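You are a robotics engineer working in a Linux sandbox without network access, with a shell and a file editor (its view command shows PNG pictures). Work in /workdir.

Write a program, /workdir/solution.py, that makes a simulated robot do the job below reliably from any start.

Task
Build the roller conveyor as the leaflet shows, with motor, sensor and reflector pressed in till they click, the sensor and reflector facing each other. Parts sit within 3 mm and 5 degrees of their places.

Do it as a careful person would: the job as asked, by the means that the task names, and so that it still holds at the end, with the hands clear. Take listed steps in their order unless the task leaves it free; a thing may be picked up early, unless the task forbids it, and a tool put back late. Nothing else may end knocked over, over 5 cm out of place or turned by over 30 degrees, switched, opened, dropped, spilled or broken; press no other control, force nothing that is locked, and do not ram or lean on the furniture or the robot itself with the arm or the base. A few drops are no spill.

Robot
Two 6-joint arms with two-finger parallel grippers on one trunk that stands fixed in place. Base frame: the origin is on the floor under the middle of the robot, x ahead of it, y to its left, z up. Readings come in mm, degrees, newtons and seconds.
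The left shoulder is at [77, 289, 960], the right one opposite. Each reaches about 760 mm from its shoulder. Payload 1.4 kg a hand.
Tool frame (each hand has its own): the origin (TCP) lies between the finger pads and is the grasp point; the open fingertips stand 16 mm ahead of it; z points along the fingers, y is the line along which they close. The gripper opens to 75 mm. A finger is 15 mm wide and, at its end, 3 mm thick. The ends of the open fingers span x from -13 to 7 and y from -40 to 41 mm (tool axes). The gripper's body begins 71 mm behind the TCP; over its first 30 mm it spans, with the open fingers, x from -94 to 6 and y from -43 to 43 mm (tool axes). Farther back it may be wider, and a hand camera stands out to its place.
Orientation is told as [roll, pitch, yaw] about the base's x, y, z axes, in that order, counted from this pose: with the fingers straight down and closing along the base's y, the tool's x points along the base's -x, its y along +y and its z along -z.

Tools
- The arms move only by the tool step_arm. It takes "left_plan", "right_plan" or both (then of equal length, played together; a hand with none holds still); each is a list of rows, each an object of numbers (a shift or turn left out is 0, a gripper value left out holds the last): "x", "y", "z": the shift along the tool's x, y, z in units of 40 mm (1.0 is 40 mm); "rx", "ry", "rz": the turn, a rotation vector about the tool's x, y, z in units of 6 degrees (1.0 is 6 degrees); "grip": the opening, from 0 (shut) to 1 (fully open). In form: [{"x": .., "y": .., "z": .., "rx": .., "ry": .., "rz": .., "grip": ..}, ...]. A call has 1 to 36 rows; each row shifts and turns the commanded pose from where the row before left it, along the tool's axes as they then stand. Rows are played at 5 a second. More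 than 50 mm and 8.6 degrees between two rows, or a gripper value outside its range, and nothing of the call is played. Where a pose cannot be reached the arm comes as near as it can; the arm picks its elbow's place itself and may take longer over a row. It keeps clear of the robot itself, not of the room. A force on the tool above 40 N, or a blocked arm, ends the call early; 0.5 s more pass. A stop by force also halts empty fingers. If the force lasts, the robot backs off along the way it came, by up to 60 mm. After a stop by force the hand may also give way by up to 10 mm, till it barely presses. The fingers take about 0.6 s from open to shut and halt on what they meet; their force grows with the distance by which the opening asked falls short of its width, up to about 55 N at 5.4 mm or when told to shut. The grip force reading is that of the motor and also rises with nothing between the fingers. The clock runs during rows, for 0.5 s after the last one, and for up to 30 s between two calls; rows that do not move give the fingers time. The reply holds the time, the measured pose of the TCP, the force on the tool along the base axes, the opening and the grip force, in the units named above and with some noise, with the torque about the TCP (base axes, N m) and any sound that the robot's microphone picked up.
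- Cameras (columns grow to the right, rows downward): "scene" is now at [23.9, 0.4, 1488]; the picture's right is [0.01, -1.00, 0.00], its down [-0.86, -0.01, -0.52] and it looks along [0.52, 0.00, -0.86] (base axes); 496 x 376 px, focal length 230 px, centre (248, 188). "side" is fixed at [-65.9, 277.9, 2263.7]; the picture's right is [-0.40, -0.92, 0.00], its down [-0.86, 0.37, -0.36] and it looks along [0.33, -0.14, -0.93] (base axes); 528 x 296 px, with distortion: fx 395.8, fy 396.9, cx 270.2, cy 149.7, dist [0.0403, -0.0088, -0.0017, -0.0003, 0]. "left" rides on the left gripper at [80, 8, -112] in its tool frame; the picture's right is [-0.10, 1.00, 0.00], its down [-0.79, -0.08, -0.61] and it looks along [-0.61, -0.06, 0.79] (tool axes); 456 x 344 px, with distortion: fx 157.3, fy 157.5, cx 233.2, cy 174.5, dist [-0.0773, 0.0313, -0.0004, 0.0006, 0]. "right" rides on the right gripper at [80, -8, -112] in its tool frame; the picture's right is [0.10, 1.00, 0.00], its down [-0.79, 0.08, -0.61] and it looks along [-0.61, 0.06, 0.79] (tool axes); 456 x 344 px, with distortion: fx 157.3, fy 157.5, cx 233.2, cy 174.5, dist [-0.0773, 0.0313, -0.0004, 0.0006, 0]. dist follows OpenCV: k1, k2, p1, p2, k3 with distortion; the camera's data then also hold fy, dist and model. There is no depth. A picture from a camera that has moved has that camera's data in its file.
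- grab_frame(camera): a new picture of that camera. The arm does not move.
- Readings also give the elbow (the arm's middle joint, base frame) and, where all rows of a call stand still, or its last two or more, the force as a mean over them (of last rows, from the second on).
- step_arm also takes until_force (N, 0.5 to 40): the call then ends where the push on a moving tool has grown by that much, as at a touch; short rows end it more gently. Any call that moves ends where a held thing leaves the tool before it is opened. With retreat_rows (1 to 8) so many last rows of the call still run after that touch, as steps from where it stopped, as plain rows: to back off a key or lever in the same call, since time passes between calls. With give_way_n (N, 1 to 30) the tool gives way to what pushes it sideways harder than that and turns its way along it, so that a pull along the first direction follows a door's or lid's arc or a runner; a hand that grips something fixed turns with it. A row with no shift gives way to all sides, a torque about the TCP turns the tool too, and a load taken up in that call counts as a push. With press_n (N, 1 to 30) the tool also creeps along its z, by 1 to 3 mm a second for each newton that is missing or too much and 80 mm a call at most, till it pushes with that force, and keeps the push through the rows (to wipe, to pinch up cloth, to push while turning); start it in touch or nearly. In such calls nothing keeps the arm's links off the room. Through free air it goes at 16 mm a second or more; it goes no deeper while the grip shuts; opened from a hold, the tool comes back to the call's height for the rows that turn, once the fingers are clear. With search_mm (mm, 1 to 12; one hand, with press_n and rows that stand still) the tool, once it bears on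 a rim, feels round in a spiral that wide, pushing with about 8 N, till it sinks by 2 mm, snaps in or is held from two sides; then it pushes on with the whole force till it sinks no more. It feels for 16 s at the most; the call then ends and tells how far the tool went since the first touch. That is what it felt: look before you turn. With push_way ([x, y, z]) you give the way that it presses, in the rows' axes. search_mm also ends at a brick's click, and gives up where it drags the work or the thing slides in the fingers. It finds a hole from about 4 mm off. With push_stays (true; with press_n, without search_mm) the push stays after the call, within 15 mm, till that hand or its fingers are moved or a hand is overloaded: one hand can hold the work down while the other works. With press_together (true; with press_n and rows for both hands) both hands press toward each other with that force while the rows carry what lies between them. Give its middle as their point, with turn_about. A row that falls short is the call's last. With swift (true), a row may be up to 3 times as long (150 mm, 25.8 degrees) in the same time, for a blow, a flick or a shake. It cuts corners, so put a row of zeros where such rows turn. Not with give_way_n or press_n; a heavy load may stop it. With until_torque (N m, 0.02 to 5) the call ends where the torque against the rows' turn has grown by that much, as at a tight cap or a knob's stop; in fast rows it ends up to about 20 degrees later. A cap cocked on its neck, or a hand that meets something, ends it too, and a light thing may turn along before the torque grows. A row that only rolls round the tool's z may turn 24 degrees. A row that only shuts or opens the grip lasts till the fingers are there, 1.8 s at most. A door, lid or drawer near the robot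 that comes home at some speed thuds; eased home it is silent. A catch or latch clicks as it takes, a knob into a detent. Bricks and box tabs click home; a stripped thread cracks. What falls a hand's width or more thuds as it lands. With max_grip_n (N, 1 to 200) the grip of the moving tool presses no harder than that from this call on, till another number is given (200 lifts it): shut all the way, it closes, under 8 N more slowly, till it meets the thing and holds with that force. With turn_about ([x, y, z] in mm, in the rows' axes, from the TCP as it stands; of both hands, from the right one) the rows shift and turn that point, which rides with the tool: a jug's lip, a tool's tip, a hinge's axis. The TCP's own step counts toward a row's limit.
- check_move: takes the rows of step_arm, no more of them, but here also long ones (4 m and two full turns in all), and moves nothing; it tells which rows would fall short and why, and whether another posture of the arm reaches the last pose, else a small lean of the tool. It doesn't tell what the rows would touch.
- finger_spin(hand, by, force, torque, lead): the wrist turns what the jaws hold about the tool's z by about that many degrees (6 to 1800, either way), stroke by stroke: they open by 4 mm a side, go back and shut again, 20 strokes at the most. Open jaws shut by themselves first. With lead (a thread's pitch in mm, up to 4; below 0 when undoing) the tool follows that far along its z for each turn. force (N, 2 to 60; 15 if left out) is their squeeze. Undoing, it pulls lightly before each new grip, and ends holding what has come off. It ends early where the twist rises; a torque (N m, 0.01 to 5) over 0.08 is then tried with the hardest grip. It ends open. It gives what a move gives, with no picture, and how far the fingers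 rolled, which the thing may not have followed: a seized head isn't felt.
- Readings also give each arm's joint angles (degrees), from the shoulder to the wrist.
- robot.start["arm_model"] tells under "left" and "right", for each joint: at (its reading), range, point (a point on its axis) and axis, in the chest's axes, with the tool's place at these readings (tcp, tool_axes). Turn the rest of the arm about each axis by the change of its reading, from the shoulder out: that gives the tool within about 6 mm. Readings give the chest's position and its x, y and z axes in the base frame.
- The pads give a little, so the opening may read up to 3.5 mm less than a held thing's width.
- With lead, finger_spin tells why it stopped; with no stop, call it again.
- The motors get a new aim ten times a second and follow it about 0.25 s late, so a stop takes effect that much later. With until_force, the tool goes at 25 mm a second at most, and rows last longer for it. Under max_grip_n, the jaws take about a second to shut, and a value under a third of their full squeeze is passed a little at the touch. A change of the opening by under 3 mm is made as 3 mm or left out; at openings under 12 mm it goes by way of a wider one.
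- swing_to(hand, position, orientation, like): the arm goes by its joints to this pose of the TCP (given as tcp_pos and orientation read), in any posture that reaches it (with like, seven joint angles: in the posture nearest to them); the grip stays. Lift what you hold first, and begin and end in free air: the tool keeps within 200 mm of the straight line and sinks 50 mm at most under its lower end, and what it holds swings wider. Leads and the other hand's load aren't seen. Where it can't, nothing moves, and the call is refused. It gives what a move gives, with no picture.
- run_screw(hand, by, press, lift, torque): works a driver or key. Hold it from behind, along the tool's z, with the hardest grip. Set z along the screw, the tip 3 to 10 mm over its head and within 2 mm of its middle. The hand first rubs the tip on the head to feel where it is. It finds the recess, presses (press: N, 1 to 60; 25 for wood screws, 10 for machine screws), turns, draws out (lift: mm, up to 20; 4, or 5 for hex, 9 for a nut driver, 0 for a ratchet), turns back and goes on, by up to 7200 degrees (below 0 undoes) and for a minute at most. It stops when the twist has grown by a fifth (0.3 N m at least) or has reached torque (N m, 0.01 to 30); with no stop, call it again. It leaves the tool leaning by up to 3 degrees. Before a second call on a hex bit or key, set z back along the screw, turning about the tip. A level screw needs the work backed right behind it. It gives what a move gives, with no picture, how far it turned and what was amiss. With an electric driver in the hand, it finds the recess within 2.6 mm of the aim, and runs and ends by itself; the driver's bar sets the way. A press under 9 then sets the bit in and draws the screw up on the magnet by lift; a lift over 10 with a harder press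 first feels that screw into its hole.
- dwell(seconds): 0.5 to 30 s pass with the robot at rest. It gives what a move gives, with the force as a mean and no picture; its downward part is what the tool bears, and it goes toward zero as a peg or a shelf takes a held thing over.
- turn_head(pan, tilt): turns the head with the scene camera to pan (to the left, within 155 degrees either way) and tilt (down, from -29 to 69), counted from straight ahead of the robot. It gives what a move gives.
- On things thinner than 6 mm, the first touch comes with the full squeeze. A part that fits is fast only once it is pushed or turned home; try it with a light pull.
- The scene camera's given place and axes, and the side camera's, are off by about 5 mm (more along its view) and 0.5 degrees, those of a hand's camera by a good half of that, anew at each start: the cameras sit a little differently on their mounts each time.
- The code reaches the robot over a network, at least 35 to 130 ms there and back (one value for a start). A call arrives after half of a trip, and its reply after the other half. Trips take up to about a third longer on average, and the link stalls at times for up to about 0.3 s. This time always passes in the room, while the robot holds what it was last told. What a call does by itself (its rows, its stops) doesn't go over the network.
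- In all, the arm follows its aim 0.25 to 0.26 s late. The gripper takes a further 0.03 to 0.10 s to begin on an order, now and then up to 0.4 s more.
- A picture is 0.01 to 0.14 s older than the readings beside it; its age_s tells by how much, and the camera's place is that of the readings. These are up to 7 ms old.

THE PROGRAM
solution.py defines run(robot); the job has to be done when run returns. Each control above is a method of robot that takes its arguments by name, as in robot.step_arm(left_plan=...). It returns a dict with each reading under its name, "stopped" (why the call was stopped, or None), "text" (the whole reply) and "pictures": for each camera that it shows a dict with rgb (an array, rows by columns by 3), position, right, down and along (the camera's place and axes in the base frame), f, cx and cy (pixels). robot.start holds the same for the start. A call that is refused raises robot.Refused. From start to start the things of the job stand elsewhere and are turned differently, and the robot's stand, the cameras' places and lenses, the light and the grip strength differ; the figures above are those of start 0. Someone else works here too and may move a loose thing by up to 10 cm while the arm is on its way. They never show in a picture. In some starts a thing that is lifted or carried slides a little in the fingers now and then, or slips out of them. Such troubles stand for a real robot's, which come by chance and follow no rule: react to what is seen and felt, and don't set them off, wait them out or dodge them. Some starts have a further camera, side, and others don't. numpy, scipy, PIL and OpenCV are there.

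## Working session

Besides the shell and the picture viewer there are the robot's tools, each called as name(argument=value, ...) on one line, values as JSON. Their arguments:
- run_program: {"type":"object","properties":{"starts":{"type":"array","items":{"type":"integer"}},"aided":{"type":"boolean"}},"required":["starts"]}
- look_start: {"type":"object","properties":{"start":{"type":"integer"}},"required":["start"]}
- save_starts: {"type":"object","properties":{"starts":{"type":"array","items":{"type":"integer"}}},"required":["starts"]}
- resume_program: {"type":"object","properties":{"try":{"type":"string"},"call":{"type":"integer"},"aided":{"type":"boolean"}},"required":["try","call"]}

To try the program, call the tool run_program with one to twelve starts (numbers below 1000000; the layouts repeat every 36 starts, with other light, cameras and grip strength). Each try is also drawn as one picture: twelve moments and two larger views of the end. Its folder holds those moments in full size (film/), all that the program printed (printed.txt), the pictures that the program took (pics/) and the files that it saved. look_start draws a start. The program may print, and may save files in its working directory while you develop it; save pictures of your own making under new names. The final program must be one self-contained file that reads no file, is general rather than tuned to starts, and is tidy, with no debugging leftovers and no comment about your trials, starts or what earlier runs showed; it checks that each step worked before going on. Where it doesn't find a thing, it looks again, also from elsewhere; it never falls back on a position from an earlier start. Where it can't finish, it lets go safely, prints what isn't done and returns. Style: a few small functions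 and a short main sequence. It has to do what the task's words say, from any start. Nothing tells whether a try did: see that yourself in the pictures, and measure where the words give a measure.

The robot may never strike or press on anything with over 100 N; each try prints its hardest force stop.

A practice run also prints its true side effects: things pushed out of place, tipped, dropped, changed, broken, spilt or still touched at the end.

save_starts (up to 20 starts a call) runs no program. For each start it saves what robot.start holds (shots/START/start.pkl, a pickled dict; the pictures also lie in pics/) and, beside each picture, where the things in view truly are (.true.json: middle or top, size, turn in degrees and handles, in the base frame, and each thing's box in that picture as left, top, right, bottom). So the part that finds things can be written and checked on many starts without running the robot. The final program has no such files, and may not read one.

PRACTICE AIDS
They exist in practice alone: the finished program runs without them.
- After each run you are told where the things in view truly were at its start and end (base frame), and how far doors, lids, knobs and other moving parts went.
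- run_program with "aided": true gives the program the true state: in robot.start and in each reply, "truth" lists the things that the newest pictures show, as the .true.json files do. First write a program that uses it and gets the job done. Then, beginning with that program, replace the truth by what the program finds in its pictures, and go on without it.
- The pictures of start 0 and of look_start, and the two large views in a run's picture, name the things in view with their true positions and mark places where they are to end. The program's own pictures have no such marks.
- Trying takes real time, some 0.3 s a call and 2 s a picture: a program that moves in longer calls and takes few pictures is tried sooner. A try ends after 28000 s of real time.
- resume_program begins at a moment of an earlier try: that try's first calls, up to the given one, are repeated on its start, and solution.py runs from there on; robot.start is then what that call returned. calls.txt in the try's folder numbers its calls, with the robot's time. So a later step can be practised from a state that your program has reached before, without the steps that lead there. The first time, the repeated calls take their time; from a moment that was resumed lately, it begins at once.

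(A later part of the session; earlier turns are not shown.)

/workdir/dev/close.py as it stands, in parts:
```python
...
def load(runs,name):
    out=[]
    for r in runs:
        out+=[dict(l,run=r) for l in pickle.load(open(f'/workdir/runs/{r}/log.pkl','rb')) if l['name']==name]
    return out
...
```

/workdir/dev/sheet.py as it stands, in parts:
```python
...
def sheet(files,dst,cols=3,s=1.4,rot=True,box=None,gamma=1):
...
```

```bash
cd /workdir; cat src/p3_shapes.py
```

```text
# ---------------------------------------------------------------- shapes of the things

class Solid:
    """A convex polygon drawn out along an axis."""

    def __init__(self, colour, polygon, low, high, axis=2, smooth=False):
        polygon = np.array(polygon, np.float32)
        polygon = polygon if cv2.contourArea(polygon, True) > 0 else polygon[::-1]
        e = np.eye(3)[axis]
        ring = polygon @ np.eye(3)[[(axis + 1) % 3, (axis + 2) % 3]]
        A, B = ring + low * e, ring + high * e
        N = np.cross(np.roll(ring, -1, 0) - ring, e)
        N /= norm(N, axis=1)[:, None]
        self.colour, self.corners, self.axis = colour, np.r_[A, B], e
        self.planes = np.r_[np.c_[N, (N * A).sum(1)], [np.r_[e, high], np.r_[-e, -low]]]
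        self.edges = []      # two ends, the normals of the two faces, whether it shows only as an outline
        for i in range(len(N)):
            self.edges += [(A[i - 1], A[i], N[i - 1], -e, False), (B[i - 1], B[i], N[i - 1], e, False),
                           (A[i], B[i], N[i - 1], N[i], smooth)]

    def holds(self, points, slack=0.0):
        return (points @ self.planes[:, :3].T - self.planes[:, 3]).max(1) < slack

    def patches(self, step):
        """Rows of [point, normal, area] spread over the faces."""
        for plane in self.planes:
            n = plane[:3]
            u = np.roll(self.axis, 1) if abs(n @ self.axis) > 0.5 else self.axis
            axes = np.array([u, np.cross(n, u)])
            face = self.corners[np.abs(self.corners @ n - plane[3]) < 1e-3] @ axes.T
            size = np.ptp(face, axis=0)
            counts = np.ceil(size / step).astype(int)
            cells = (np.array(list(np.ndindex(*counts))) + 0.5) * size / counts + face.min(0)
            for point in cells @ axes + n * plane[3]:
                if self.holds(point[None], 1e-3)[0]:
                    yield np.r_[point, n, (size / counts).prod()]


def box(colour, x, y, z):
    """Each extent is a pair of bounds or a half width."""
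    (x0, x1), (y0, y1) = [(-v, v) if np.isscalar(v) else v for v in (x, y)]
    return Solid(colour, [(x0, y0), (x1, y0), (x1, y1), (x0, y1)], *z)


def circle(a, b, radius, count):
    t = np.arange(count) * 2 * np.pi / count
    return np.c_[np.cos(t), np.sin(t)] * radius * (1 + (np.pi / count) ** 2 / 4) + (a, b)


def rod(colour, a, b, radius, low, high, axis=2, count=8):
    return Solid(colour, circle(a, b, radius, count), low, high, axis, smooth=True)


def socket(colour, x, y, outer, wall, z):
    (x0, x1), (y0, y1) = (x - outer[0], x + outer[0]), (y - outer[1], y + outer[1])
    return ([box(colour, (x0, x1), span, z) for span in ((y0, y0 + wall), (y1 - wall, y1))]
            + [box(colour, span, (y0 + wall, y1 - wall), z) for span in ((x0, x0 + wall), (x1 - wall, x1))])


def mark(points, normal=(0, 0, 1), closed=True):
    """Lines drawn on a face."""
    points, normal = np.array(points, float), np.array(normal, float)
    return [(points[i - 1], points[i], normal, normal, False) for i in range(0 if closed else 1, len(points))]


def hole(x, y, z, radius):
    return mark(np.c_[circle(x, y, radius, 10), np.full(10, z)])


class Shape:
    """Points along the edges and on the faces of some solids, to be compared with pictures."""

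    def __init__(self, solids, marks=(), step=5.0):
        self.solids = solids
        self.corners = np.concatenate([s.corners for s in solids])
        self.middle = (self.corners.min(0) + self.corners.max(0)) / 2
        self.radius = norm(self.corners - self.middle, axis=1).max()
        rows = []
        for a, b, n1, n2, smooth in [e for s in solids for e in s.edges] + list(marks):
            length = norm(b - a)
            count = max(1, round(length / step))
            rows += [np.r_[a + (b - a) * (k + 0.5) / count, (b - a) / length, n1, n2, smooth, length / count]
                     for k in range(count)]
        rows = np.array(rows)
        P, t, n1, n2 = (rows[:, i:i + 3] for i in (0, 3, 6, 9))
        bend = (n1 * n2).sum(1)[:, None]
        across = [(m * bend - n) / np.sqrt(np.maximum(1 - bend ** 2, 1e-9)) for m, n in ((n1, n2), (n2, n1))]
        first, second = self.holds(P + 0.05 * (n1 + across[0])), self.holds(P + 0.05 * (n2 + across[1]))
        ahead = self.holds(P + 0.05 * (n1 + n2))
        keep = (~first & ~second & ~ahead) | ((first ^ second) & ahead & (rows[:, 12] == 0))
        self.points, self.tangents, self.normals = P[keep], t[keep], np.stack([n1, n2])[:, keep]
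        self.smooth, self.lengths, self.drawn = rows[keep, 12] > 0, rows[keep, 13], bend[keep, 0] > 0.999
        faces = [(row, s.colour) for s in solids for row in s.patches(2 * step)]
        faces = [(row, colour) for row, colour in faces if not self.holds(row[None, :3] + 0.05 * row[3:6])[0]]
        self.patches, self.colours = np.array([f[0] for f in faces]), np.array([f[1] for f in faces])

    def holds(self, points):
        return np.any([s.holds(points) for s in self.solids], 0)

    def hides(self, eye, points, grow=-0.08):
        """Which points the solids hide from the eye, all in the shape's frame."""
        hidden = np.zeros(len(points), bool)
        for solid in self.solids:
            N, d = solid.planes[:, :3], solid.planes[:, 3:] + grow
            here, there = N @ points.T - d, (N @ eye)[:, None] - d
            t = here / (here - there + 1e-12)
            enter = np.where(here > 0, np.where(there > 0, 2, t), 0).max(0)
            hidden |= enter < np.where((here <= 0) & (there > 0), t, 1).min(0)
        return hidden


def bed_shape():
    solids = [box('slate', 140, 105, (2.5, 10))]
    solids += [rod('steel', x, y, 2.5, 10, 22.6) for x in (-80, 80) for y in (-61, 61)]
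    solids += socket('red', 40, 88, (10.5, 10.5), 3, (10, 22.2)) + socket('blue', 40, -88, (10.5, 10.5), 3, (10, 22.2))
    return Shape(solids + socket('steel', -80, 0, (17.6, 23.7), 2.4, (10, 14.6)))


def frame_shape():
    cuts = [(-106, 2.4)] + [(x, 3.4) for x in SLOTS] + [(106, 2.4)]
    ends = [-120] + [x + s * w for x, w in cuts for s in (-1, 1)] + [120]
    teeth = [Solid('steel', [(42.7, a), (55.6, a), (58.8, a + 2), (58.8, b - 2), (55.6, b), (42.7, b)], -3, 3, axis=1)
             for a, b in zip(ends[::2], ends[1::2])]
    pins = [rod('steel', x, 0, 2.5, 58.8, 69.7) for x in (-60, 60)]
    return Shape([box('steel', 120, 3, (0, 42.7)), box('steel', 120, (3, 26), (0, 5))] + teeth + pins,
                 hole(-80, 15, 5, 3.6) + hole(80, 15, 5, 3.6))


def roller_shape(colour):
    return Shape([rod(colour, 0, 0, 11, -40.5, 40.5, axis=0, count=16)]
                 + [rod('steel', 0, 0, 2.5, *span, axis=0) for span in ((-52, -40.5), (40.5, 52))], step=4)


def motor_shape():
    return Shape([box('black', 20, 14, (0, 30)), box('steel', 11, 14.1, (8.6, 30.1)),
                  rod('orange', 0, 21, 13, 25, 37, axis=0, count=16)], step=3)


def post_shape(head, marks=()):
    return Shape([box('steel', 7, 7, (0, 10)), box('steel', 12, 12, (10, 14)), box('steel', 7, 7, (14, 74))] + head,
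                 marks, step=3)


def leaflet_shape():
    face = np.array([(0, 0), (265, 135), (264, 137), (-1, 2)])
    return Shape([Solid('paper', face, -210, 210, axis=1)], step=12)


def grasps(width, points, pitches, spins=(0, 180), facing=np.eye(4)):
    """Tool poses on a part, with the pads' middle at these (x, z), each with its width and its cost."""
    return [(facing @ shift(x, 0, z) @ turn('z', spin) @ turn('y', pitch) @ DOWN @ shift(z=-PAD), width,
             extra + (min(abs(pitch), 45) / 30) ** 2)
            for x, z, extra in points for spin in spins for pitch in pitches]


def give(leans, skews=(0,), lean_cost=1.0):
    """Leans and skews of the hand which a part follows as the fingers shut, cheapest first, with their cost."""
    return sorted([(lean, skew, lean_cost * (lean / 12) ** 2 + (skew / 12) ** 2 + bool(lean or skew))
                   for lean in leans for skew in skews], key=lambda option: option[2])


def tipped(degrees, half_width):
    """A part's pose on one of its long bottom edges, from which it falls flat, and the cost of that."""
    edge = shift(y=-np.sign(degrees) * half_width)
    return edge @ turn('x', degrees) @ inv(edge), (degrees / 15) ** 2


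class Kind:
    """What all things of one sort share. Parts lie along their x; posts face along it."""

    def __init__(self, name, shape, bulk, grips=(), slack=give([0]), rests=(np.eye(4),), tips=(), half_turn=False):
        self.name, self.shape, self.slack, self.rests, self.half_turn = name, shape, slack, rests, half_turn
        self.tips = [(np.eye(4), 0), *tips]
        self.bulk = np.array(bulk, float)        # rounded boxes: middle, half size, radius
        self.balls = np.c_[shape.points[::4], np.zeros(len(shape.points[::4]))]
        self.grips, self.widths, self.costs = [np.array(v) for v in zip(*grips)] or [None] * 3


PAD = 8.0                                        # the pads' middle lies this far ahead of the TCP
SLOTS = [-80, -40, 0, 40, 80]
PITCHES = [-50, -42, -34, -26, -18, -9, 0, 12, 24, 34]
ALL_ROUND = range(-180, 180, 9)
LEANS, SKEWS = [0, -10, 10, -20, 20, -30, 30], [0, -15, 15, -30, 30]
POST_PITCHES = [-66, -58] + PITCHES + [44]
POST_BULK = [(0, 0, 37, 7, 7, 37, 0), (0, 0, 12, 12, 12, 2, 0)]

BED = Kind('bed', bed_shape(), [(0, 0, 5, 140, 105, 5, 0), (40, 88, 16, 10.5, 10.5, 6, 0),
                                (40, -88, 16, 10.5, 10.5, 6, 0), (-80, 0, 12, 17.6, 23.7, 2.6, 0)]
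           + [(x, y, 16, 0, 0, 6, 2.5) for x in (-80, 80) for y in (-61, 61)])
LEAFLET = Kind('leaflet', leaflet_shape(), [(100 + z / 4, 0, z + 13, 100 - z / 4, 212, 14, 0) for z in range(0, 260, 27)])
MOUNT = Kind('mount', Shape([box('black', 160, 430, (0, 70))], step=60), [(0, 0, 35, 165, 430, 38, 0)])
CRADLE = Kind('cradle', Shape([box('wood', 115, 35, (0, 9))], step=7), [(0, 0, 6, 115, 35, 6, 0)], half_turn=True)
STAND = Kind('stand', Shape([box('wood', 60, 25, (0, 8))]), [(0, 0, 4, 60, 25, 4, 0), (0, 0, 9, 44, 12, 9, 0)],
             half_turn=True)
FRAME = Kind('side frame', frame_shape(),
             [(0, 0, 29.5, 120, 3, 29.5, 0), (0, 14.5, 2.5, 120, 11.5, 2.5, 0)]
             + [(x, 0, 63, 0, 0, 4.5, 2.5) for x in (-60, 60)],
             grasps(6, [(x, 40, (x / 40) ** 2) for x in (0, -20, 20, -55, 55, -95, 95)], PITCHES), give(LEANS, SKEWS))
RAIL = Kind('guide rail', Shape([box('yellow', 95, 7, (0, 16))], hole(-60, 0, 16, 3) + hole(60, 0, 16, 3)),
            [(0, 0, 8, 95, 7, 8, 0)],
            grasps(14, [(x, 11, (x / 30) ** 2) for x in (0, -30, 30, -70, 70)], PITCHES),
            give(LEANS[:5], SKEWS), half_turn=True)
ROLLER, DRIVE_ROLLER = (
    Kind(name, roller_shape(colour), [(0, 0, 0, 34, 0, 0, 11), (0, 0, 0, 50, 0, 0, 2.5)],
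         grasps(22, [(x, z, (x / 15) ** 2 + (z / 2) ** 2) for x in (0, -25, 25) for z in (0, 3)], PITCHES),
         give(LEANS, SKEWS + [-45, 45], 0.5), [shift(z=11)], [tipped(a, 0) for a in (-20, 20)], True)
    for name, colour in (('steel roller', 'steel'), ('drive roller', 'green')))
STOP = Kind('end stop', Shape([box('red', 56, 1.8, (14, 59.8)), box('red', 41.4, 7, (0, 14)),
                               box('black', 30, 5.5, (42, 60))], step=4),
            [(0, 0, 37, 56, 2, 23, 0), (0, 0, 7, 41.5, 7, 7, 0), (0, 0, 51, 30, 5.5, 9, 0)],
            grasps(11, [(x, 50, (x / 15) ** 2) for x in (0, -18, 18)], PITCHES), give(LEANS, SKEWS), half_turn=True)
MOTOR = Kind('motor', motor_shape(), [(0, 0, 15, 20, 14, 15, 0), (31, 0, 21, 3, 8, 8, 4)],
             grasps(28, [(0, 20, 0)], PITCHES)
             + grasps(57, [(0, 0, 1)], ALL_ROUND, facing=flat(8.5, 0, 19, 90))
             + [g for s in (-90, 90) for g in grasps(30, [(0, 3, 0)], PITCHES, facing=shift(z=15) @ turn('x', s))],
             give(LEANS[:5], SKEWS + [-45, 45]), [np.eye(4)] + [shift(z=14) @ turn('x', s) for s in (-90, 90)],
             [tipped(a, 14) for a in (-25, -12, 12, 25)])
ARROW = [(-9.3, -2.9), (-9.3, 2.9), (0.5, 2.9), (0.5, 7.7), (11.4, 0), (0.5, -7.7), (0.5, -2.9)]
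SENSOR = Kind('sensor', post_shape([box('blue', 13, 10, (74, 104))], mark([(x, y, 104) for x, y in ARROW])),
              POST_BULK + [(1, 0, 89, 14, 10, 15, 0)],
              grasps(20, [(0, 88, 0)], POST_PITCHES) + grasps(14, [(0, 55, 1)], POST_PITCHES[:4], (0, 90, 180, 270))
              + grasps(27, [(0.5, 92, 1)], POST_PITCHES, (90, 270)), give([0, -6, 6]))
REFLECTOR = Kind('reflector', post_shape([box('black', 5, 14, (74, 104)), box('red', (5, 7), 13, (75, 103))]),
                 POST_BULK + [(1, 0, 89, 6, 14, 15, 0)],
                 grasps(28, [(0, 88, 0.5)], POST_PITCHES) + grasps(14, [(0, 55, 1)], POST_PITCHES[:4], (0, 90, 180, 270))
                 + grasps(12, [(1, 88, 0)], POST_PITCHES, (90, 270)), give([0, -6, 6]))


class Thing:
    def __init__(self, kind, pose):
        self.kind, self.pose = kind, pose
        self.fitted = False

    @property
    def middle(self):
        return apply(self.pose, self.kind.shape.middle[None])[0]
```

```bash
cd /workdir; cat src/p4_plan.py src/p5_vision.py
```

```text
# ---------------------------------------------------------------- where a hand can go

FINGER = [(14.5, -7, 3), (8, -12, 4.3), (0, -16, 5.7), (-11, -24, 7.7), (-23, -35, 12.5), (-36, -49, 18), (-48, -72, 23)]
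SWEPT = 6.0                                      # room, in mm, that the bulky parts of an arm keep


def finger_balls(opening):
    """Balls [x, y, z, radius] that fill the fingers; FINGER holds their z, back edge and thickness."""
    balls = np.array([(x, side, z, thick / 2) for z, back, thick in FINGER for side in (-1, 1)
                      for x in np.linspace(back + thick / 2, 5.5 - thick / 2, int((5 - back) / max(thick, 7)) + 2)])
    balls = np.tile(balls, np.shape(opening) + (1, 1))
    balls[..., 1] *= np.expand_dims(opening, -1) / 2 + balls[..., 3]
    return balls


BODY_BALLS = np.array([(x, y, z, 13) for x in range(-84, 0, 20) for y in (-32, -11, 11, 32) for z in (-68, -92)]
                      + [(80, 0, -112, 20), (55, 0, -120, 14), (30, 0, -120, 14), (-44, 0, -130, 45)], float)


def moved(T, balls):
    centres = apply(T, balls[..., :3])
    return np.concatenate([centres, np.broadcast_to(balls[..., 3:], centres.shape[:-1] + (1,))], -1)


def arm_balls(chain, q, opening):
    """Balls that fill the arm from the elbow to the fingertips."""
    F = chain.frames(q)
    links = [moved(F[..., 2, :, :], np.array([(x, 0, 60.0, 45) for x in range(60, 250, 45)])),
             moved(F[..., 4, :, :], np.array([(0, 0, 0.0, 42), (45, 0, 0, 38)])), moved(F[..., 6, :, :], BODY_BALLS)]
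    links = np.concatenate(links, -2) + [0, 0, 0, SWEPT]
    return np.concatenate([links, moved(F[..., 6, :, :], finger_balls(opening))], -2)


def clearance(balls, things, floor=TABLE):
    """The least gap from each set of balls to the table and these things, if it is under 60 mm."""
    P, r = balls[..., :3].reshape(-1, 3), balls[..., 3].ravel()
    gaps = np.minimum(P[:, 2] - floor - r, 60)
    for thing in things:
        local, bulk = apply(inv(thing.pose), P), thing.kind.bulk
        reach = (np.abs(bulk[:, :3]) + bulk[:, 3:6] + bulk[:, 6:]).max(0)
        near = np.flatnonzero((np.abs(local) - reach).max(1) - r < gaps)
        for box in bulk:
            d = np.abs(local[near] - box[:3]) - box[3:6]
            gaps[near] = np.minimum(gaps[near], norm(np.maximum(d, 0), axis=1) + np.minimum(d.max(1), 0) - box[6] - r[near])
    return gaps.reshape(balls.shape[:-1]).min(-1)


def strain(chain, q):
    """Grows as joints come near their limits or the arm gets straight; infinite beyond."""
    low = np.maximum(chain.low + 5, [-100, -35, -66, -180, -70, -180])
    room = np.minimum(q - low, np.minimum(chain.high - 5, [100, 100, 80, 0, 70, 180]) - q)
    cost = (np.maximum(1 - room / 18, 0) ** 2).sum(-1) * 4 + (q[..., 5] / 120) ** 2 / 2
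    return np.where((room > 0).all(-1), cost, np.inf)


def effort(chain, poses, openings, things, safety=0.8):
    """The cost of having the tool at these poses: strain, and nearness to things."""
    q = chain.solve(poses).reshape(-1, 6)
    openings = np.broadcast_to(openings, poses.shape[:-2]).ravel()
    cost = strain(chain, q)
    reached = np.flatnonzero(np.isfinite(cost))
    for some in np.split(reached, range(500, len(reached), 500)):
        gaps = clearance(arm_balls(chain, q[some], openings[some]), things)
        cost[some] += np.where(gaps > safety, 3 * np.maximum(1 - (gaps - safety) / 4.2, 0) ** 2, np.inf)
    return cost.reshape(poses.shape[:-2])


# ---------------------------------------------------------------- which grasp takes a part to its place

REGRASP, ASIDE = 6.0, 10.0                       # the cost of setting a part down again, and of moving another away

Take = namedtuple('Take', 'cost arm grasp tool opening')


def opened(width, margin):
    return np.minimum(width + 2 * margin, 75)


def best_take(chains, part, after, things):
    """The cheapest way to grasp the part, given what each arm and grasp will cost afterwards."""
    kind, best = part.kind, Take(np.inf, 0, 0, None, None)
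    exact = part.pose @ kind.grips
    pads = exact @ shift(z=PAD)
    about = flat(*pads[:, :3, 3].T, np.degrees(np.arctan2(pads[:, 0, 1], -pads[:, 1, 1])))
    for lean, skew, extra in kind.slack:
        tools = about @ turn('z', skew) @ turn('x', lean) @ inv(about) @ exact
        for (arm, chain), (margin, penalty) in itertools.product(enumerate(chains), ((10, 0), (5, 1))):
            cost = after[arm] + kind.costs + extra + penalty
            worth = np.flatnonzero(cost < best.cost)
            wide = opened(kind.widths[worth], margin + abs(skew) / 3 + abs(lean) / 5)
            cost = cost[worth] + effort(chain, tools[worth], wide, things + [part])
            if (cost < best.cost).any():
                i = cost.argmin()
                best = Take(cost[i], arm, worth[i], tools[worth[i]], wide[i])
    return best


def put_costs(chains, kind, places, things):
    """The cost of letting go at each of these poses of the part, by place, arm and grasp."""
    return np.stack([effort(chain, places[:, None] @ kind.grips, opened(kind.widths, 4), things) for chain in chains], 1)


def free_places(part, things, count=6):
    """Poses in which the part could be set down, spread over the free table."""
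    x, y = (v.ravel() for v in np.mgrid[250:521:15, -480:481:15])
    gaps = clearance(np.stack([x, y, 0 * x + TABLE + 10, 0 * x + 80], -1)[:, None], things, 0)
    spots = []
    for _ in range(count):
        best = gaps.argmax()
        spots.append((x[best], y[best]))
        gaps = np.where(np.hypot(x - x[best], y - y[best]) < 120, -np.inf, gaps)
    rests = [r for r in part.kind.rests if r[2, 2] > 0.9 or abs(r[2, 1] - part.pose[2, 1]) < 0.3]
    places = np.array([flat(*spot, TABLE, yaw) @ rest for spot in spots for rest in rests for yaw in range(0, 360, 30)])
    return places[clearance(moved(places, part.kind.balls), things, 0) > 15]


def detours(chains, part, seated, things):
    """Poses for letting go of the part over the table, and the cost of going on from each in one or two moves."""
    kind, spots = part.kind, free_places(part, things)
    again = put_costs(chains, kind, spots, things) + kind.costs + REGRASP
    onward = (again + seated).min((1, 2))
    places = np.concatenate([spots @ tip for tip, _ in kind.tips])
    extra = np.repeat([cost for _, cost in kind.tips], len(spots))
    puts = put_costs(chains, kind, places, things) + extra[:, None, None]
    twice = (again + (puts + np.tile(onward, len(kind.tips))[:, None, None]).min(0)).min((1, 2))
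    onward = np.tile(np.minimum(onward, twice), len(kind.tips))
    return places, onward + extra, (puts + onward[:, None, None]).min(0)


def plan_take(chains, part, seats, things):
    """The grasp to begin with: one that also suits a seat, or else one that leads there by way of the table."""
    seated = put_costs(chains, part.kind, seats, things).min(0)
    take = best_take(chains, part, seated, things)
    if take.cost > REGRASP + 3:
        take = best_take(chains, part, np.minimum(seated, detours(chains, part, seated, things)[2]), things)
    return take


def in_the_way(chains, part, things):
    """The fewest tall loose parts whose going would bring this one within easy reach."""
    tall = [t for t in things if t.kind.grips is not None and not t.fitted and t.kind.shape.middle[2] > 20]
    near = sorted(tall, key=lambda t: norm(t.middle - part.middle))[:3]
    options = [some for count in range(3) for some in itertools.combinations(near, count)]
    return min(options, key=lambda some: ASIDE * len(some)
               + best_take(chains, part, (0, 0), [t for t in things if t not in some]).cost)


# ---------------------------------------------------------------- fitting shapes to the edges in pictures

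TUNE = dict(crease=0.3, gamma=2, blur=0.6)


def camera_pose(picture):
    u, _, v = np.linalg.svd(np.array([picture[k] for k in ('right', 'down', 'along')]).T)
    T = shift(*picture['position'])
    T[:3, :3] = u @ v
    return T


class View:
    """A picture with its camera, and a mask of the pixels that show the room."""

    def __init__(self, picture):
        self.rgb, self.pose = picture['rgb'], camera_pose(picture)
        self.f = np.array([picture['f'], picture.get('fy', picture['f'])])
        self.centre = np.array([picture['cx'], picture['cy']]) - 0.5
        self.dist = np.array(picture.get('dist', np.zeros(5)), float)
        self.light = cv2.GaussianBlur(255 * (self.rgb.astype(np.float32) / 255) ** TUNE['gamma'], (0, 0), TUNE['blur'])
        rows, columns = np.indices(self.rgb.shape[:2])
        self.mask = np.uint8(norm((np.dstack([columns, rows]) - self.centre) / self.f, axis=2) < 1.25)
        self.mask[:3] = self.mask[-3:] = self.mask[:, :3] = self.mask[:, -3:] = 0

    def pixels(self, points, pose=None):
        x, y, z = np.moveaxis(apply(inv(self.pose if pose is None else pose), points), -1, 0)
        x, y = np.clip(np.array([x, y]) / np.maximum(z, 1e-3), -9, 9)
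        r = np.minimum(x * x + y * y, 4)
        k1, k2, p1, p2, k3 = self.dist
        g = 1 + r * (k1 + r * (k2 + r * k3))
        return np.stack([x * g + 2 * p1 * x * y + p2 * (r + 2 * x * x),
                         y * g + p1 * (r + 2 * y * y) + 2 * p2 * x * y], -1) * self.f + self.centre

    def outline(self, points, mask, value=0, grow=2):
        """Paint the outline of a convex body into a mask."""
        hull = cv2.convexHull(self.pixels(points).round().astype(np.int32))
        cv2.fillConvexPoly(mask, hull, value)
        cv2.polylines(mask, [hull], True, value, 2 * grow + 1)


def sample(image, pixels, how=cv2.INTER_LINEAR):
    grid = np.atleast_3d(pixels.T).T if pixels.ndim == 2 else pixels
    values = cv2.remap(image, np.ascontiguousarray(grid, np.float32), None, how) if pixels.size else image[:1, :0]
    return values[0] if pixels.ndim == 2 else values


def unhidden(view, points, things):
    """Which of these points the camera can see past the hand and the things."""
    seen = sample(view.mask, view.pixels(points), cv2.INTER_NEAREST) > 0
    for thing in things:
        shape, back = thing.kind.shape, inv(thing.pose)
        eye, local = (back @ view.pose)[:3, 3], apply(back, points)
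        rays = (local - eye) / norm(local - eye, axis=1)[:, None]
        near = np.flatnonzero(seen & (norm(np.cross(rays, shape.middle - eye), axis=1) < shape.radius))
        if len(near):
            seen[near] = ~shape.hides(eye, local[near])
    return seen


Edges = namedtuple('Edges', 'points tangents lengths sizes')


def visible_edges(view, group, others=()):
    """The edge points of a group of things that show in a view. Creases count less than outlines."""
    rows = []
    for thing in group:
        shape = thing.kind.shape
        a, b = (((inv(thing.pose) @ view.pose)[:3, 3] - shape.points) * shape.normals).sum(-1)
        shown = np.where(shape.smooth, a * b < 0, (a > 0) | (b > 0))
        rows.append(np.c_[apply(thing.pose, shape.points), shape.tangents @ thing.pose[:3, :3].T, shape.lengths,
                          np.where((a * b < 0) | shape.drawn, 1, TUNE['crease'])][shown])
    rows = np.concatenate(rows)
    rows = rows[unhidden(view, rows[:, :3], [*group, *others])]
    return Edges(rows[:, :3], rows[:, 3:6], rows[:, 6], rows[:, 7])


def nearest_edge(view, pixels, normals, blur):
    """How far along each normal the likeliest edge lies, and how far to trust it."""
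    steps = np.arange(-int(2.5 * blur + 2), int(2.5 * blur + 2) + 0.1, 0.5)
    lines, aside = pixels[:, None] + steps[:, None] * normals[:, None], normals[:, None, ::-1] * [-1.2, 1.2]
    light = sum(sample(view.light, lines + k * aside) for k in (-1, 0, 1)) / 3
    slope = norm(light[:, 2:] - light[:, :-2], axis=2) / 1.73
    a, b, c = slope[:, :-2], slope[:, 1:-1], slope[:, 2:]
    peak = (b > a) & (b >= c)
    offsets = steps[2:-2] + 0.25 * peak * (c - a) / np.maximum(2 * b - a - c, 1e-6)
    contrast = b / (2 * light[:, 2:-2].mean(2) + 12.5)
    trust = peak * contrast ** 2 / (contrast ** 2 + 0.035 ** 2) * np.exp(-0.5 * (offsets / blur) ** 2)
    rank = trust * np.sqrt(contrast)
    best = np.arange(len(rank)), rank.argmax(1)
    return offsets[best], trust[best] * rank[best] / (rank.sum(1) + 1e-9)


Match = namedtuple('Match', 'slopes offsets weights size')


def match(view, edges, motion, frame, blur):
    """Compare edge points, moved by a motion, with the picture. Slopes are pixels per twist of the moved frame."""
    if not len(edges.points):
        return Match(np.zeros((0, 6)), np.zeros(0), np.zeros(0), 0.0)
    local, frame = apply(inv(frame), edges.points), motion @ frame
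    pixels = view.pixels(apply(frame, local + 0.1 * np.eye(4)[:, None, 1:]))
    pixels, slopes = pixels[0], np.moveaxis(pixels[1:] - pixels[0], 0, -1) * 10
    along = (slopes @ (edges.tangents @ (inv(motion) @ frame)[:3, :3])[..., None])[..., 0]
    scale = norm(along, axis=1) + 1e-9
    normals = along[:, ::-1] * [1, -1] / scale[:, None]
    offsets, trust = nearest_edge(view, pixels, normals, blur)
    across, sizes = (normals[:, None] @ slopes)[:, 0], edges.sizes * np.minimum(scale * edges.lengths / 3, 1.5)
    return Match(np.c_[across, np.cross(local, across)], offsets, trust * sizes, sizes.sum())


Fit = namedtuple('Fit', 'motion quality size information')
COARSE, FINE = (5, 5, 3.5, 3.5, 2.5, 2, 1.4, 1, 1), (2, 1.4, 1.4, 1, 1, 1)


def fit(views, group, frame, leeway, blurs=FINE, others=(), edges=None):
    """The motion that lays a group of things onto their edges in the views.

    The leeway tells how far, in mm and degrees along the axes of the frame, the group is likely to be off."""
    prior, state = np.diag(1 / (np.array(leeway) * np.repeat([1, np.pi / 180], 3)) ** 2), np.eye(4)
    for count, blur in enumerate(blurs):
        motion = frame @ state @ inv(frame)
        if count == 0:
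            edges = edges or [visible_edges(view, group, others) for view in views]
        matches = [match(view, e, motion, frame, blur) for view, e in zip(views, edges)]
        slopes, offsets, weights = (np.concatenate(column) for column in list(zip(*matches))[:3])
        pull = slopes.T * weights / blur ** 2
        state = state @ twist(np.linalg.solve(pull @ slopes + prior, pull @ offsets - prior @ untwist(state)))
    size = sum(m.size for m in matches)
    return Fit(frame @ state @ inv(frame), weights.sum() / (size + 1e-9), size, pull @ slopes)
```

```bash
cd /workdir; cat src/p6_hand.py; cat dev/aid.py dev/rec.py dev/run_survey.py dev/build.py dev/draw.py dev/sheet.py dev/lay.py
```

```text
# ---------------------------------------------------------------- an arm with its camera

def finger_edges(opening):
    """Points on the fingers' outlines, in the tool's frame."""
    rows = []
    for a, b, count in (((4.9, 2.9, 16), (5.3, 7.7, -11.3), 6), ((5.3, 7.7, -11.3), (5.4, 22.9, -48), 10),
                        ((-12.2, -0.14, 8.8), (-49, 1.9, -32), 12)):
        for side in (1, -1):
            ends = (np.array([a, b]) + [0, opening / 2, 0]) * [1, side, 1]
            step = (ends[1] - ends[0]) / count
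            rows += [np.r_[ends[0] + (k + 0.5) * step, step / norm(step), norm(step), 1] for k in range(count)]
    rows = np.array(rows)
    return Edges(rows[:, :3], rows[:, 3:6], rows[:, 6], rows[:, 7])


class Arm(Drive):
    """An arm whose readings are corrected by what its camera has seen. Poses and joints here are the true ones."""

    def __init__(self, robot, side):
        super().__init__(robot, side)
        self.chain = Chain(robot.start, side)
        self.mount = inv(self.model.pose(self.q)) @ camera_pose(robot.start['pictures'][side])
        self.errors = np.zeros(24)    # joint offsets, their sag under the arm's weight, camera's and base's misplacement
        self.load = None             # the thing in the hand, and its pose in the tool's frame

    def true_joints(self, q, errors=None):
        errors = self.errors if errors is None else errors
        weight = self.model.levers(q, (self.model.pose(q) @ shift(-40, 0, -90))[..., :3, 3])[..., 2]
        return q + errors[:6] + errors[6:12] * weight / 400

    def camera(self, q, errors=None):
        errors = self.errors if errors is None else errors
        base = self.model.place @ twist(errors[18:]) @ inv(self.model.place)
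        return base @ self.model.pose(self.true_joints(q, errors)) @ twist(errors[12:18]) @ self.mount

    def as_read(self, joints):
        q = joints - self.errors[:6]
        return q + joints - self.true_joints(q)

    @property
    def joints(self):
        return self.true_joints(self.q)

    @property
    def pose(self):
        return self.chain.pose(self.joints)

    def look(self):
        """A view from the hand's camera, with the hand masked out."""
        view = View(self.robot.grab_frame(camera=self.side)['pictures'][self.side])
        q = self.model.solve(view.pose @ inv(self.mount))
        self.q = q if np.abs(q - self.q).max() < 3 else self.q
        view.q, view.opening, view.pose = self.q, self.width, self.camera(self.q)
        for side in (1, -1):
            finger = [(x, side * (self.width / 2 + y), z) for z, back, thick in [(16, -6, 3)] + FINGER[3:] + [(-58, -94, 26)]
                      for x in (back, 5.5) for y in (0, thick)]
            view.outline(apply(self.pose, np.array(finger)), view.mask, grow=1)
        view.outline(apply(self.pose, box('black', (-94, 8), 46, (-101, -55)).corners), view.mask)
        return view

    def glide(self, poses, opening=None, free=True):
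        """Move the tool through these poses."""
        path = self.chain.solve(np.array(poses))
        if np.isnan(path).any():
            raise Trouble(f'the {self.side} arm does not reach')
        self.follow(self.as_read(path), opening, free)

    def raised(self, joints, height):
        """Postures that lift the tool straight up to a height, drawn in as far as the arm's length asks."""
        T, path = self.chain.pose(joints), [joints]
        inward = self.chain.base[:2] - T[:2, 3]
        pulls = np.outer(np.arange(0, 200, 3), inward / norm(inward)).T
        for rise in np.linspace(0, height - T[2, 3], max(0, int(np.ceil((height - T[2, 3]) / 35))) + 1)[1:]:
            options = self.chain.solve(shift(*pulls, rise) @ T)
            path += list(options[options[:, 2] > min(joints[2], -60)][:1])
        return path

    def tucked(self, joints):
        T = shift(*self.chain.base[:2], 0) @ turn('z', joints[0]) @ flat(340, 0, TABLE + 250, joints[5] * -1) @ DOWN
        return self.chain.solve(T)

    def route(self, goal, things):
        """The lowest way to these joints on which the arm and its load keep clear of all things."""
        options = [(height, ()) for height in (0, 90, 140, 190, 250)] + [(250, tucks) for tucks in ((0,), (1,), (0, 1))]
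        best = -np.inf, None
        for height, tucks in options:
            up, down = self.raised(self.joints, TABLE + height), self.raised(goal, TABLE + height)[::-1]
            corners = [up[-1]] + [self.tucked((self.joints, goal)[i]) for i in tucks] + [down[0]]
            across = np.concatenate([np.linspace(a, b, int(np.abs(b - a).max() / 1.5) + 2)
                                     for a, b in zip(corners, corners[1:])])
            room = clearance(arm_balls(self.chain, across, np.full(len(across), self.width + 4)), things)
            if self.load:
                room = np.minimum(room, clearance(moved(self.chain.pose(across) @ self.load[1], self.load[0].kind.balls), things))
            if room.min() > best[0]:
                best = room.min(), up[1:] + corners[1:] + down[1:]
            if room.min() > 14:
                break
        if best[0] < 0:
            raise Trouble(f'no clear way for the {self.side} arm')
        return best[1]

    def travel(self, pose, things, opening=None):
        goal = self.chain.solve(pose)
        if np.isnan(goal).any():
            raise Trouble(f'the {self.side} arm does not reach')
        self.follow(self.as_read(np.array(self.route(goal, things))), opening)

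    def rest_pose(self):
        side = np.sign(self.chain.base[1])
        return flat(200, 560 * side, 980, 60 * side) @ DOWN


def viewpoint(arm, target, distance, things, swivel=0, slant=20, safety=20):
    """A clear and easy tool pose from which the camera sees a point beyond the fingertips, and its cost."""
    heading = np.degrees(np.arctan2(*(target - arm.chain.base)[1::-1]))
    yaw, pitch, aim, scale = (v.ravel() for v in np.meshgrid(range(-90, 91, 15), range(-48, 33, 8), (2, 12, 22), (1, 1.2, 1.5)))
    eye = shift(*arm.mount[:3, 3]) @ turn('y', -aim) @ shift(z=distance * scale)
    poses = shift(*target) @ turn('z', heading + yaw) @ turn('y', pitch) @ DOWN @ shift(*-eye[:, :3, 3].T)
    cost = ((aim - pitch - slant) / 15) ** 2 + ((yaw - swivel) / 35) ** 2 + ((aim - 14) / 15) ** 2 + 10 * (scale - 1)
    cost += strain(arm.chain, arm.chain.solve(poses))
    some = np.argsort(cost)[:300]
    cost = cost[some] + effort(arm.chain, poses[some], 75, things, safety)
    return poses[some[cost.argmin()]], cost.min()


# ---------------------------------------------------------------- calibration on the bed

ERROR_MEANS = np.r_[np.zeros(7), -0.25, -0.2, -0.6, -1.2, np.zeros(9), -3, 0, -0.014, 0]
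ERROR_SPREADS = np.r_[1.5, 0.8, 0.8, 2.5, 2.5, 2.5, 0.01, 0.2, 0.25, 0.3, 0.8, 0.01,
                      3, 3, 3, 0.004, 0.004, 0.004, 8, 6, 3, 0.006, 0.006, 1e-4]

Sighting = namedtuple('Sighting', 'q relative root')     # joints as read, the bed from the camera, and its weight


def root_of(information):
    return np.linalg.cholesky(information + 1e-9 * np.eye(6)).T


def sight_bed(view, bed, others):
    """Where the camera sees the bed, when the arm may still be some degrees off."""
    leeway, eye, fits = (15, 15, 15, 4, 4, 4), view.pose, []
    for a, b in sorted(itertools.product(range(-9, 10, 3), repeat=2), key=norm):
        view.pose = eye @ turn('x', a) @ turn('y', b)
        found = fit([view], [bed], bed.pose, leeway, COARSE, others)
        fits.append((found.quality * found.size, inv(found.motion) @ view.pose))
        if found.quality > 0.65 and found.size > 100:
            break
    view.pose = max(fits, key=lambda f: f[0])[1]
    found = fit([view], [bed], bed.pose, leeway, FINE, others)
    view.pose = inv(found.motion) @ view.pose
    return Sighting(view.q, inv(view.pose) @ bed.pose, root_of(found.information)) if found.quality > 0.55 else None


def sight_fingers(arm, views):
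    """How the camera sits on the hand, from the fingers' outlines: a twist and its weight."""
    views = [copy.copy(view) for view in views]
    for view in views:
        view.pose = arm.mount
    found = fit(views, [], np.eye(4), (2, 2, 3, 0.25, 0.25, 0.25), COARSE[2:] + FINE[3:],
                edges=[finger_edges(view.opening) for view in views])
    return untwist(inv(found.motion)), root_of(found.information) * np.sqrt(3 / len(views))


def calibrate(arm, sightings, fingers, bed):
    """Set the arm's errors so that it puts the bed where that is, from every viewpoint."""
    def misfit(errors):
        cameras = arm.camera(np.array([s.q for s in sightings]), errors)
        rows = [0.5 * s.root @ untwist(inv(camera @ s.relative) @ bed.pose) for s, camera in zip(sightings, cameras)]
        return np.concatenate(rows + [fingers[1] @ (errors[12:18] - fingers[0]), (errors - ERROR_MEANS) / ERROR_SPREADS])

    slopes = np.array([misfit(arm.errors + step) for step in np.diag(ERROR_SPREADS) / 100] - misfit(arm.errors)).T * 100
    for _ in range(8):
        rest = misfit(arm.errors)
        pull = slopes.T / np.sqrt(1 + (rest / 2) ** 2)
        arm.errors = arm.errors - ERROR_SPREADS * np.linalg.solve(pull @ slopes, pull @ rest)
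    arm.chain.place = arm.model.place @ twist(arm.errors[18:])


BED_VIEWS = [(360, 0, 20), (300, 60, 40), (300, -60, 40), (270, 70, 0), (270, -70, 0), (250, 0, 45), (250, 0, -5),
             (230, 90, 22), (230, -90, 22)]      # distance, swivel and slant


def learn_arm(arm, bed, things):
    """Look at the bed from all sides and calibrate the arm; return the views."""
    views, sightings = [], []
    for distance, swivel, slant in BED_VIEWS:
        pose, cost = viewpoint(arm, bed.middle, distance, things, swivel, slant, 20 if len(sightings) > 1 else 50)
        if np.isfinite(cost):
            arm.travel(pose, things)
            views.append(arm.look())
            sighting = sight_bed(views[-1], bed, [t for t in things if t is not bed])
            if sighting:
                sightings.append(sighting)
                calibrate(arm, sightings, sight_fingers(arm, views), bed)
    if len(sightings) < 4:
        raise Trouble(f'the {arm.side} camera does not find the bed')
    return views


from core import *
KINDS={'conveyor bed':BED,'drive roller':DRIVE_ROLLER,'steel roller':ROLLER,'end stop':STOP,'gear motor':MOTOR,'guide rail':RAIL,'light sensor':SENSOR,'reflector':REFLECTOR,'post stand':STAND,'roller cradle':CRADLE,'side frame':FRAME}
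def thing_of(t,side=1):
    k=KINDS.get(t['name'],LEAFLET); c=t['centre']; z=t['foot_top_z'][0]; y=t['yaw']
    if k in(ROLLER,DRIVE_ROLLER): T=flat(*c,y+90)
    elif k is FRAME: T=flat(c[0],c[1],z,y+180)@shift(y=-11.5)
    elif k is MOTOR:
        T=flat(*c,y+90)@turn('x',side*t['tilt'])@shift(-8.5,0,-17)
    elif k in(STOP,SENSOR,REFLECTOR): T=flat(c[0],c[1],z,y+90)
    elif k is LEAFLET: T=flat(c[0],c[1],740,y+90)@shift(-96)
    else: T=flat(c[0],c[1],z,y)
    return Thing(k,T)
def things_of(truth,side=1): return [thing_of(t,side) for t in truth]
class Rec:
    def __init__(s,r): s.r=r; s.log=[]; s.start=r.start; s.Refused=r.Refused; s.tag=''; s.last=r.start
    def grab_frame(s,camera):
        r=s.r.grab_frame(camera=camera); s.log.append(dict(h=camera,pic=r['pictures'][camera],truth=r.get('truth'),r=s.last,tag=s.tag)); return r
    def __getattr__(s,k):
        def f(**a):
            s.last=getattr(s.r,k)(**a); return s.last
        return f
import os; os.environ['OMP_NUM_THREADS']=os.environ['OPENBLAS_NUM_THREADS']='1'
import sys; sys.path.insert(0,'/workdir/dev')
from aid import *
import pickle,time
from rec import Rec
def run(robot):
    R=Rec(robot); arms=[Arm(R,h) for h in('left','right')]; T={}
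    def note(tr):
        for t in tr or []: T[(t['name'],round(t['centre'][0]/30),round(t['centre'][1]/30))]=t
    note(robot.start['truth'])
    for a in arms: a.swing(a.model.solve(a.rest_pose()))
    R.turn_head(pan=0,tilt=60); R.tag='scene'; note(R.grab_frame('scene')['truth'])
    th=things_of(T.values()); bed=[t for t in th if t.kind is BED][0]
    if not any(t.kind is LEAFLET for t in th): th.append(Thing(LEAFLET,shift(max(bed.pose[0,3]+140,570),bed.pose[1,3],740)))
    th.append(Thing(MOUNT,shift(0,0,820))); E=[]
    try:
      for a,s in zip(arms,(1,-1)):
        R.tag='bed'; learn_arm(a,bed,th)
        for x,y in((300,350*s),(600,400*s),(560,200*s),(260,100*s)):
            p,c=viewpoint(a,np.array([x,y,740.]),380,th)
            if np.isfinite(c): a.travel(p,th); R.tag='survey'; a.look(); E.append(gap(a.pose,p))
        mine=[t for t in th if t.kind.grips is not None and (t.kind in(FRAME,RAIL))==(s>0)]
        for t in sorted(mine,key=lambda t:t.middle[1]):
            p,c=viewpoint(a,t.middle,230,th)
            if np.isfinite(c): a.travel(p,th); R.tag=t.kind.name; a.look(); E.append(gap(a.pose,p))
        a.travel(a.rest_pose(),th)
    except Trouble as e: print(e)
    print(np.mean(E,0).round(2),np.max(E,0).round(2),round(time.process_time()))
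    pickle.dump(dict(log=R.log,start={k:v for k,v in robot.start.items()},errors=[a.errors for a in arms],truth=list(T.values())),open('log.pkl','wb'))
import glob,sys
src=''.join(open(f).read() for f in sorted(glob.glob('/workdir/src/p*.py')))
open('/workdir/dev/core.py','w').write(src)
from core import *
def draw(view,group,others=(),s=3,crop=True,gamma=.7,m=10,edges=None):
    im=cv2.resize((255*(view.rgb/255)**gamma).astype(np.uint8),None,fx=s,fy=s,interpolation=cv2.INTER_CUBIC); U=[]
    for t in group:
        e=visible_edges(view,[t],[o for o in list(group)+list(others) if o is not t])
        if not len(e.points): continue
        M=match(view,e,np.eye(4),t.pose,1); uv=view.pixels(e.points); U.append(uv)
        tr=M.weights/np.maximum(M.weights.max(),1e-9)
        for p,k,sz in zip(uv,M.weights,e.sizes):
            c=np.round((p+.5)*s-.5).astype(int)
            im[c[1]:c[1]+2,c[0]:c[0]+2]=(0,255,0) if k>.2*sz else (255,0,255)
    if crop and U:
        U=np.concatenate(U); lo=np.maximum(U.min(0)-m,0)*s; hi=(U.max(0)+m)*s
        im=im[int(lo[1]):int(hi[1]),int(lo[0]):int(hi[0])]
    return np.ascontiguousarray(im)
import sys,glob
from PIL import Image, ImageDraw
def sheet(files,dst,cols=3,s=1.4,rot=True,box=None,gamma=1):
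    ims=[]
    for f in files:
        m=Image.open(f).convert('RGB') if isinstance(f,str) else Image.fromarray(f)
        if rot: m=m.rotate(180)
        if box: m=m.crop(box)
        if gamma!=1: m=m.point(lambda v:int(255*(v/255)**gamma))
        m=m.resize((int(m.width*s),int(m.height*s)),Image.BICUBIC)
        if isinstance(f,str): ImageDraw.Draw(m).text((3,3),f.split('/')[-1],fill=(255,255,0))
        ims.append(m)
    w,h=max(m.width for m in ims),max(m.height for m in ims); rows=-(-len(ims)//cols)
    o=Image.new('RGB',(w*cols,h*rows))
    for i,m in enumerate(ims): o.paste(m,(i%cols*w,i//cols*h))
    o.save(dst)
import json,glob,os,pickle
def truth(s):
    T={}
    for c in ['scene','side','left','right']:
        f=f'/workdir/shots/{s}/pics/000_{c}.true.json'
        if os.path.exists(f):
            for t in json.load(open(f))['things']:
                T[(t['name'],tuple(t['centre']))]=t
    return [T[k] for k in sorted(T)]
if __name__=='__main__':
    import numpy as np
    from collections import defaultdict
    R=defaultdict(list)
    for s in range(40):
        T=truth(s); d=pickle.load(open(f'/workdir/shots/{s}/start.pkl','rb'))
        b=[t for t in T if t['name']=='conveyor bed'][0]
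        m=[t for t in T if t['name']=='gear motor'][0]
        print(s,len(T),list(d['pictures']),'bed',b['centre'],b['yaw'],'motor',m['centre'],m['yaw'],m['tilt'],m['size'],'head',d['head pan, tilt'], d['pictures']['scene']['f'],d['pictures']['left']['f'],d['pictures']['left']['rgb'].shape,d['pictures']['scene']['rgb'].shape,d['chest position'])
        for t in T: R[t['name']].append(t['centre']+[t['tilt']])
    for k,v in R.items():
        v=np.array(v); print(k,v.min(0),v.max(0),sorted(set(map(tuple,v[:,2:].tolist()))))
```

```bash
cd /workdir; cat dev/pl1.py; cat dev/c1.py; ls runs; ls runs/015_start1 | head -30
```

```text
import sys,pickle,time
from aid import *
from lay import truth
def seats_of(kind,T):
    S=[T]+[T@turn('z',180)]*kind.half_turn
    if kind in(ROLLER,DRIVE_ROLLER): S=[s@turn('x',r) for s in S for r in LEANS]
    return np.array(S)
ORDER=[(MOTOR,flat(-80,0,10,90)),(FRAME,flat(0,46,10,0)),(FRAME,flat(0,-46,10,180)),(DRIVE_ROLLER,flat(-80,0,55.2,90))]+[(ROLLER,flat(x,0,55.2,90)) for x in(-40,0,40,80)]+[(RAIL,flat(0,y,68.8,0)) for y in(46,-46)]+[(STOP,flat(106,0,38.7,90)),(SENSOR,flat(40,-88,10,90)),(REFLECTOR,flat(40,88,10,-90))]
def settle(kind,P):
    r=min(kind.rests,key=lambda r:norm(r[2,:3]-P[2,:3])); return flat(P[0,3],P[1,3],TABLE,yaw_of(P))@r
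if __name__=='__main__':
  for s in map(int,sys.argv[1:]):
    d=pickle.load(open(f'../shots/{s}/start.pkl','rb')); chains=[Chain(d,h) for h in('left','right')]
    th=things_of(truth(s),1-2*(s%2)); bed=[t for t in th if t.kind is BED][0]
    if not any(t.kind is LEAFLET for t in th): th.append(Thing(LEAFLET,shift(max(bed.pose[0,3]+170,590),bed.pose[1,3],740)))
    th.append(Thing(MOUNT,shift(0,0,820)))
    out=[]; t0=time.time(); oth=lambda p:[t for t in th if t is not p]
    for kind,T in ORDER:
        S=seats_of(kind,bed.pose@T); txt=''
        C=[t for t in th if t.kind is kind and not t.fitted]
        if not C: out.append('-'); continue
        seated=put_costs(chains,kind,S,th).min(0)
        part=min(C,key=lambda p:best_take(chains,p,seated,oth(p)).cost) if len(C)>1 else C[0]
        for i in range(4):
            k=plan_take(chains,part,S,oth(part))
            if k.cost>15:
              B=in_the_way(chains,part,oth(part))
              for b in B:
                F=free_places(b,th); c=put_costs(chains,b.kind,F,oth(b)); k=best_take(chains,b,c.min(0),oth(b)); b.pose=F[c[:,k.arm,k.grasp].argmin()]; txt+=f'[{b.kind.name[:3]}{k.cost:.0f}]'
              if B: k=plan_take(chains,part,S,oth(part))
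            if k.tool is None: txt+='INF'; break
            dg=gap(k.tool,part.pose@kind.grips[k.grasp])[1]
            txt+='LR'[k.arm]+(f'{k.cost:.0f}')+(f'^{dg:.0f}' if dg>1 else '')
            c=effort(chains[k.arm],S@kind.grips[k.grasp],opened(kind.widths[k.grasp],4),oth(part)).min()
            if c<REGRASP: break
            P,on,_=detours(chains,part,seated,oth(part)); c2=on+effort(chains[k.arm],P@kind.grips[k.grasp],opened(kind.widths[k.grasp],4),oth(part))
            if c<c2.min(): break
            part.pose=settle(kind,P[c2.argmin()])
        part.pose=S[0]; part.fitted=True; out.append(txt)
    print(s,np.round(bed.pose[:2,3]),round(yaw_of(bed.pose)),' '.join(out),f'{time.time()-t0:.0f}s',flush=True)
from aid import *
import pickle,time
from scipy.optimize import least_squares
class Fake:
    def __init__(s,st): s.start=pickle.load(open(f'/workdir/shots/{st}/start.pkl','rb'))
    def grab_frame(s,camera): return {'pictures':{camera:s.pic}}
def view_of(arm,l):
    arm.read(l['r']); arm.robot.pic=l['pic']; return arm.look()
if __name__=='__main__':
    st=0; R=Fake(st); L=pickle.load(open(f'/workdir/runs/009_start{st}/log.pkl','rb'))
    arm=Arm(R,'left'); from sheet import sheet; ims=[]
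    for l in [l for l in L[1:] if l['h']=='left'][:6]:
        v=view_of(arm,l); ims.append((v.rgb*(.4+.6*v.mask[...,None])+(1-v.mask[...,None])*[60,0,0]).astype(np.uint8))
    sheet(ims,'/workdir/view/a.png',cols=3,s=1.2)
002_start1
004_start0
005_start13
006_start13
007_start2
007_start4
008_start0
008_start13
008_start3
008_start34
009_start0
009_start2
009_start20
009_start30
009_start5
009_start6
010_start0
010_start1
010_start7
010_start9
011_start0
011_start9
012_start0
012_start4
013_start0
013_start4
014_start0
014_start4
015_start1
015_start13
015_start14
015_start17
015_start21
015_start23
015_start24
015_start27
015_start31
015_start32
015_start35
015_start7
calls.txt
film
film.png
log.pkl
pics
printed.txt
solution.py
```

```bash
cd /workdir/dev; export OMP_NUM_THREADS=1 OPENBLAS_NUM_THREADS=1; python build.py; cat > v1.py <<'E'
import pickle,sys,numpy as np
from sheet import sheet
d=pickle.load(open(f'/workdir/runs/{sys.argv[1]}/log.pkl','rb'))
print([(l['h'][0],l['tag']) for l in d['log']])
ims=[l['pic']['rgb'] if l['h']=='scene' else np.ascontiguousarray(l['pic']['rgb'][::-1,::-1]) for l in d['log'] if l['tag'] in('scene','survey')]
sheet(ims,'/workdir/view/a.png',cols=3,s=1.3,rot=False)
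E
python v1.py 015_start21
```

```text
[('s', 'scene'), ('l', 'bed'), ('l', 'bed'), ('l', 'bed'), ('l', 'bed'), ('l', 'bed'), ('l', 'bed'), ('l', 'bed'), ('l', 'bed'), ('l', 'bed'), ('l', 'survey'), ('l', 'survey'), ('l', 'survey'), ('l', 'survey'), ('l', 'guide rail'), ('l', 'guide rail'), ('l', 'side frame'), ('l', 'side frame'), ('r', 'bed'), ('r', 'bed'), ('r', 'bed'), ('r', 'bed'), ('r', 'bed'), ('r', 'bed'), ('r', 'bed'), ('r', 'bed'), ('r', 'bed'), ('r', 'survey'), ('r', 'survey'), ('r', 'survey'), ('r', 'survey'), ('r', 'drive roller'), ('r', 'steel roller'), ('r', 'end stop'), ('r', 'motor'), ('r', 'steel roller'), ('r', 'steel roller'), ('r', 'reflector'), ('r', 'steel roller'), ('r', 'sensor')]
```

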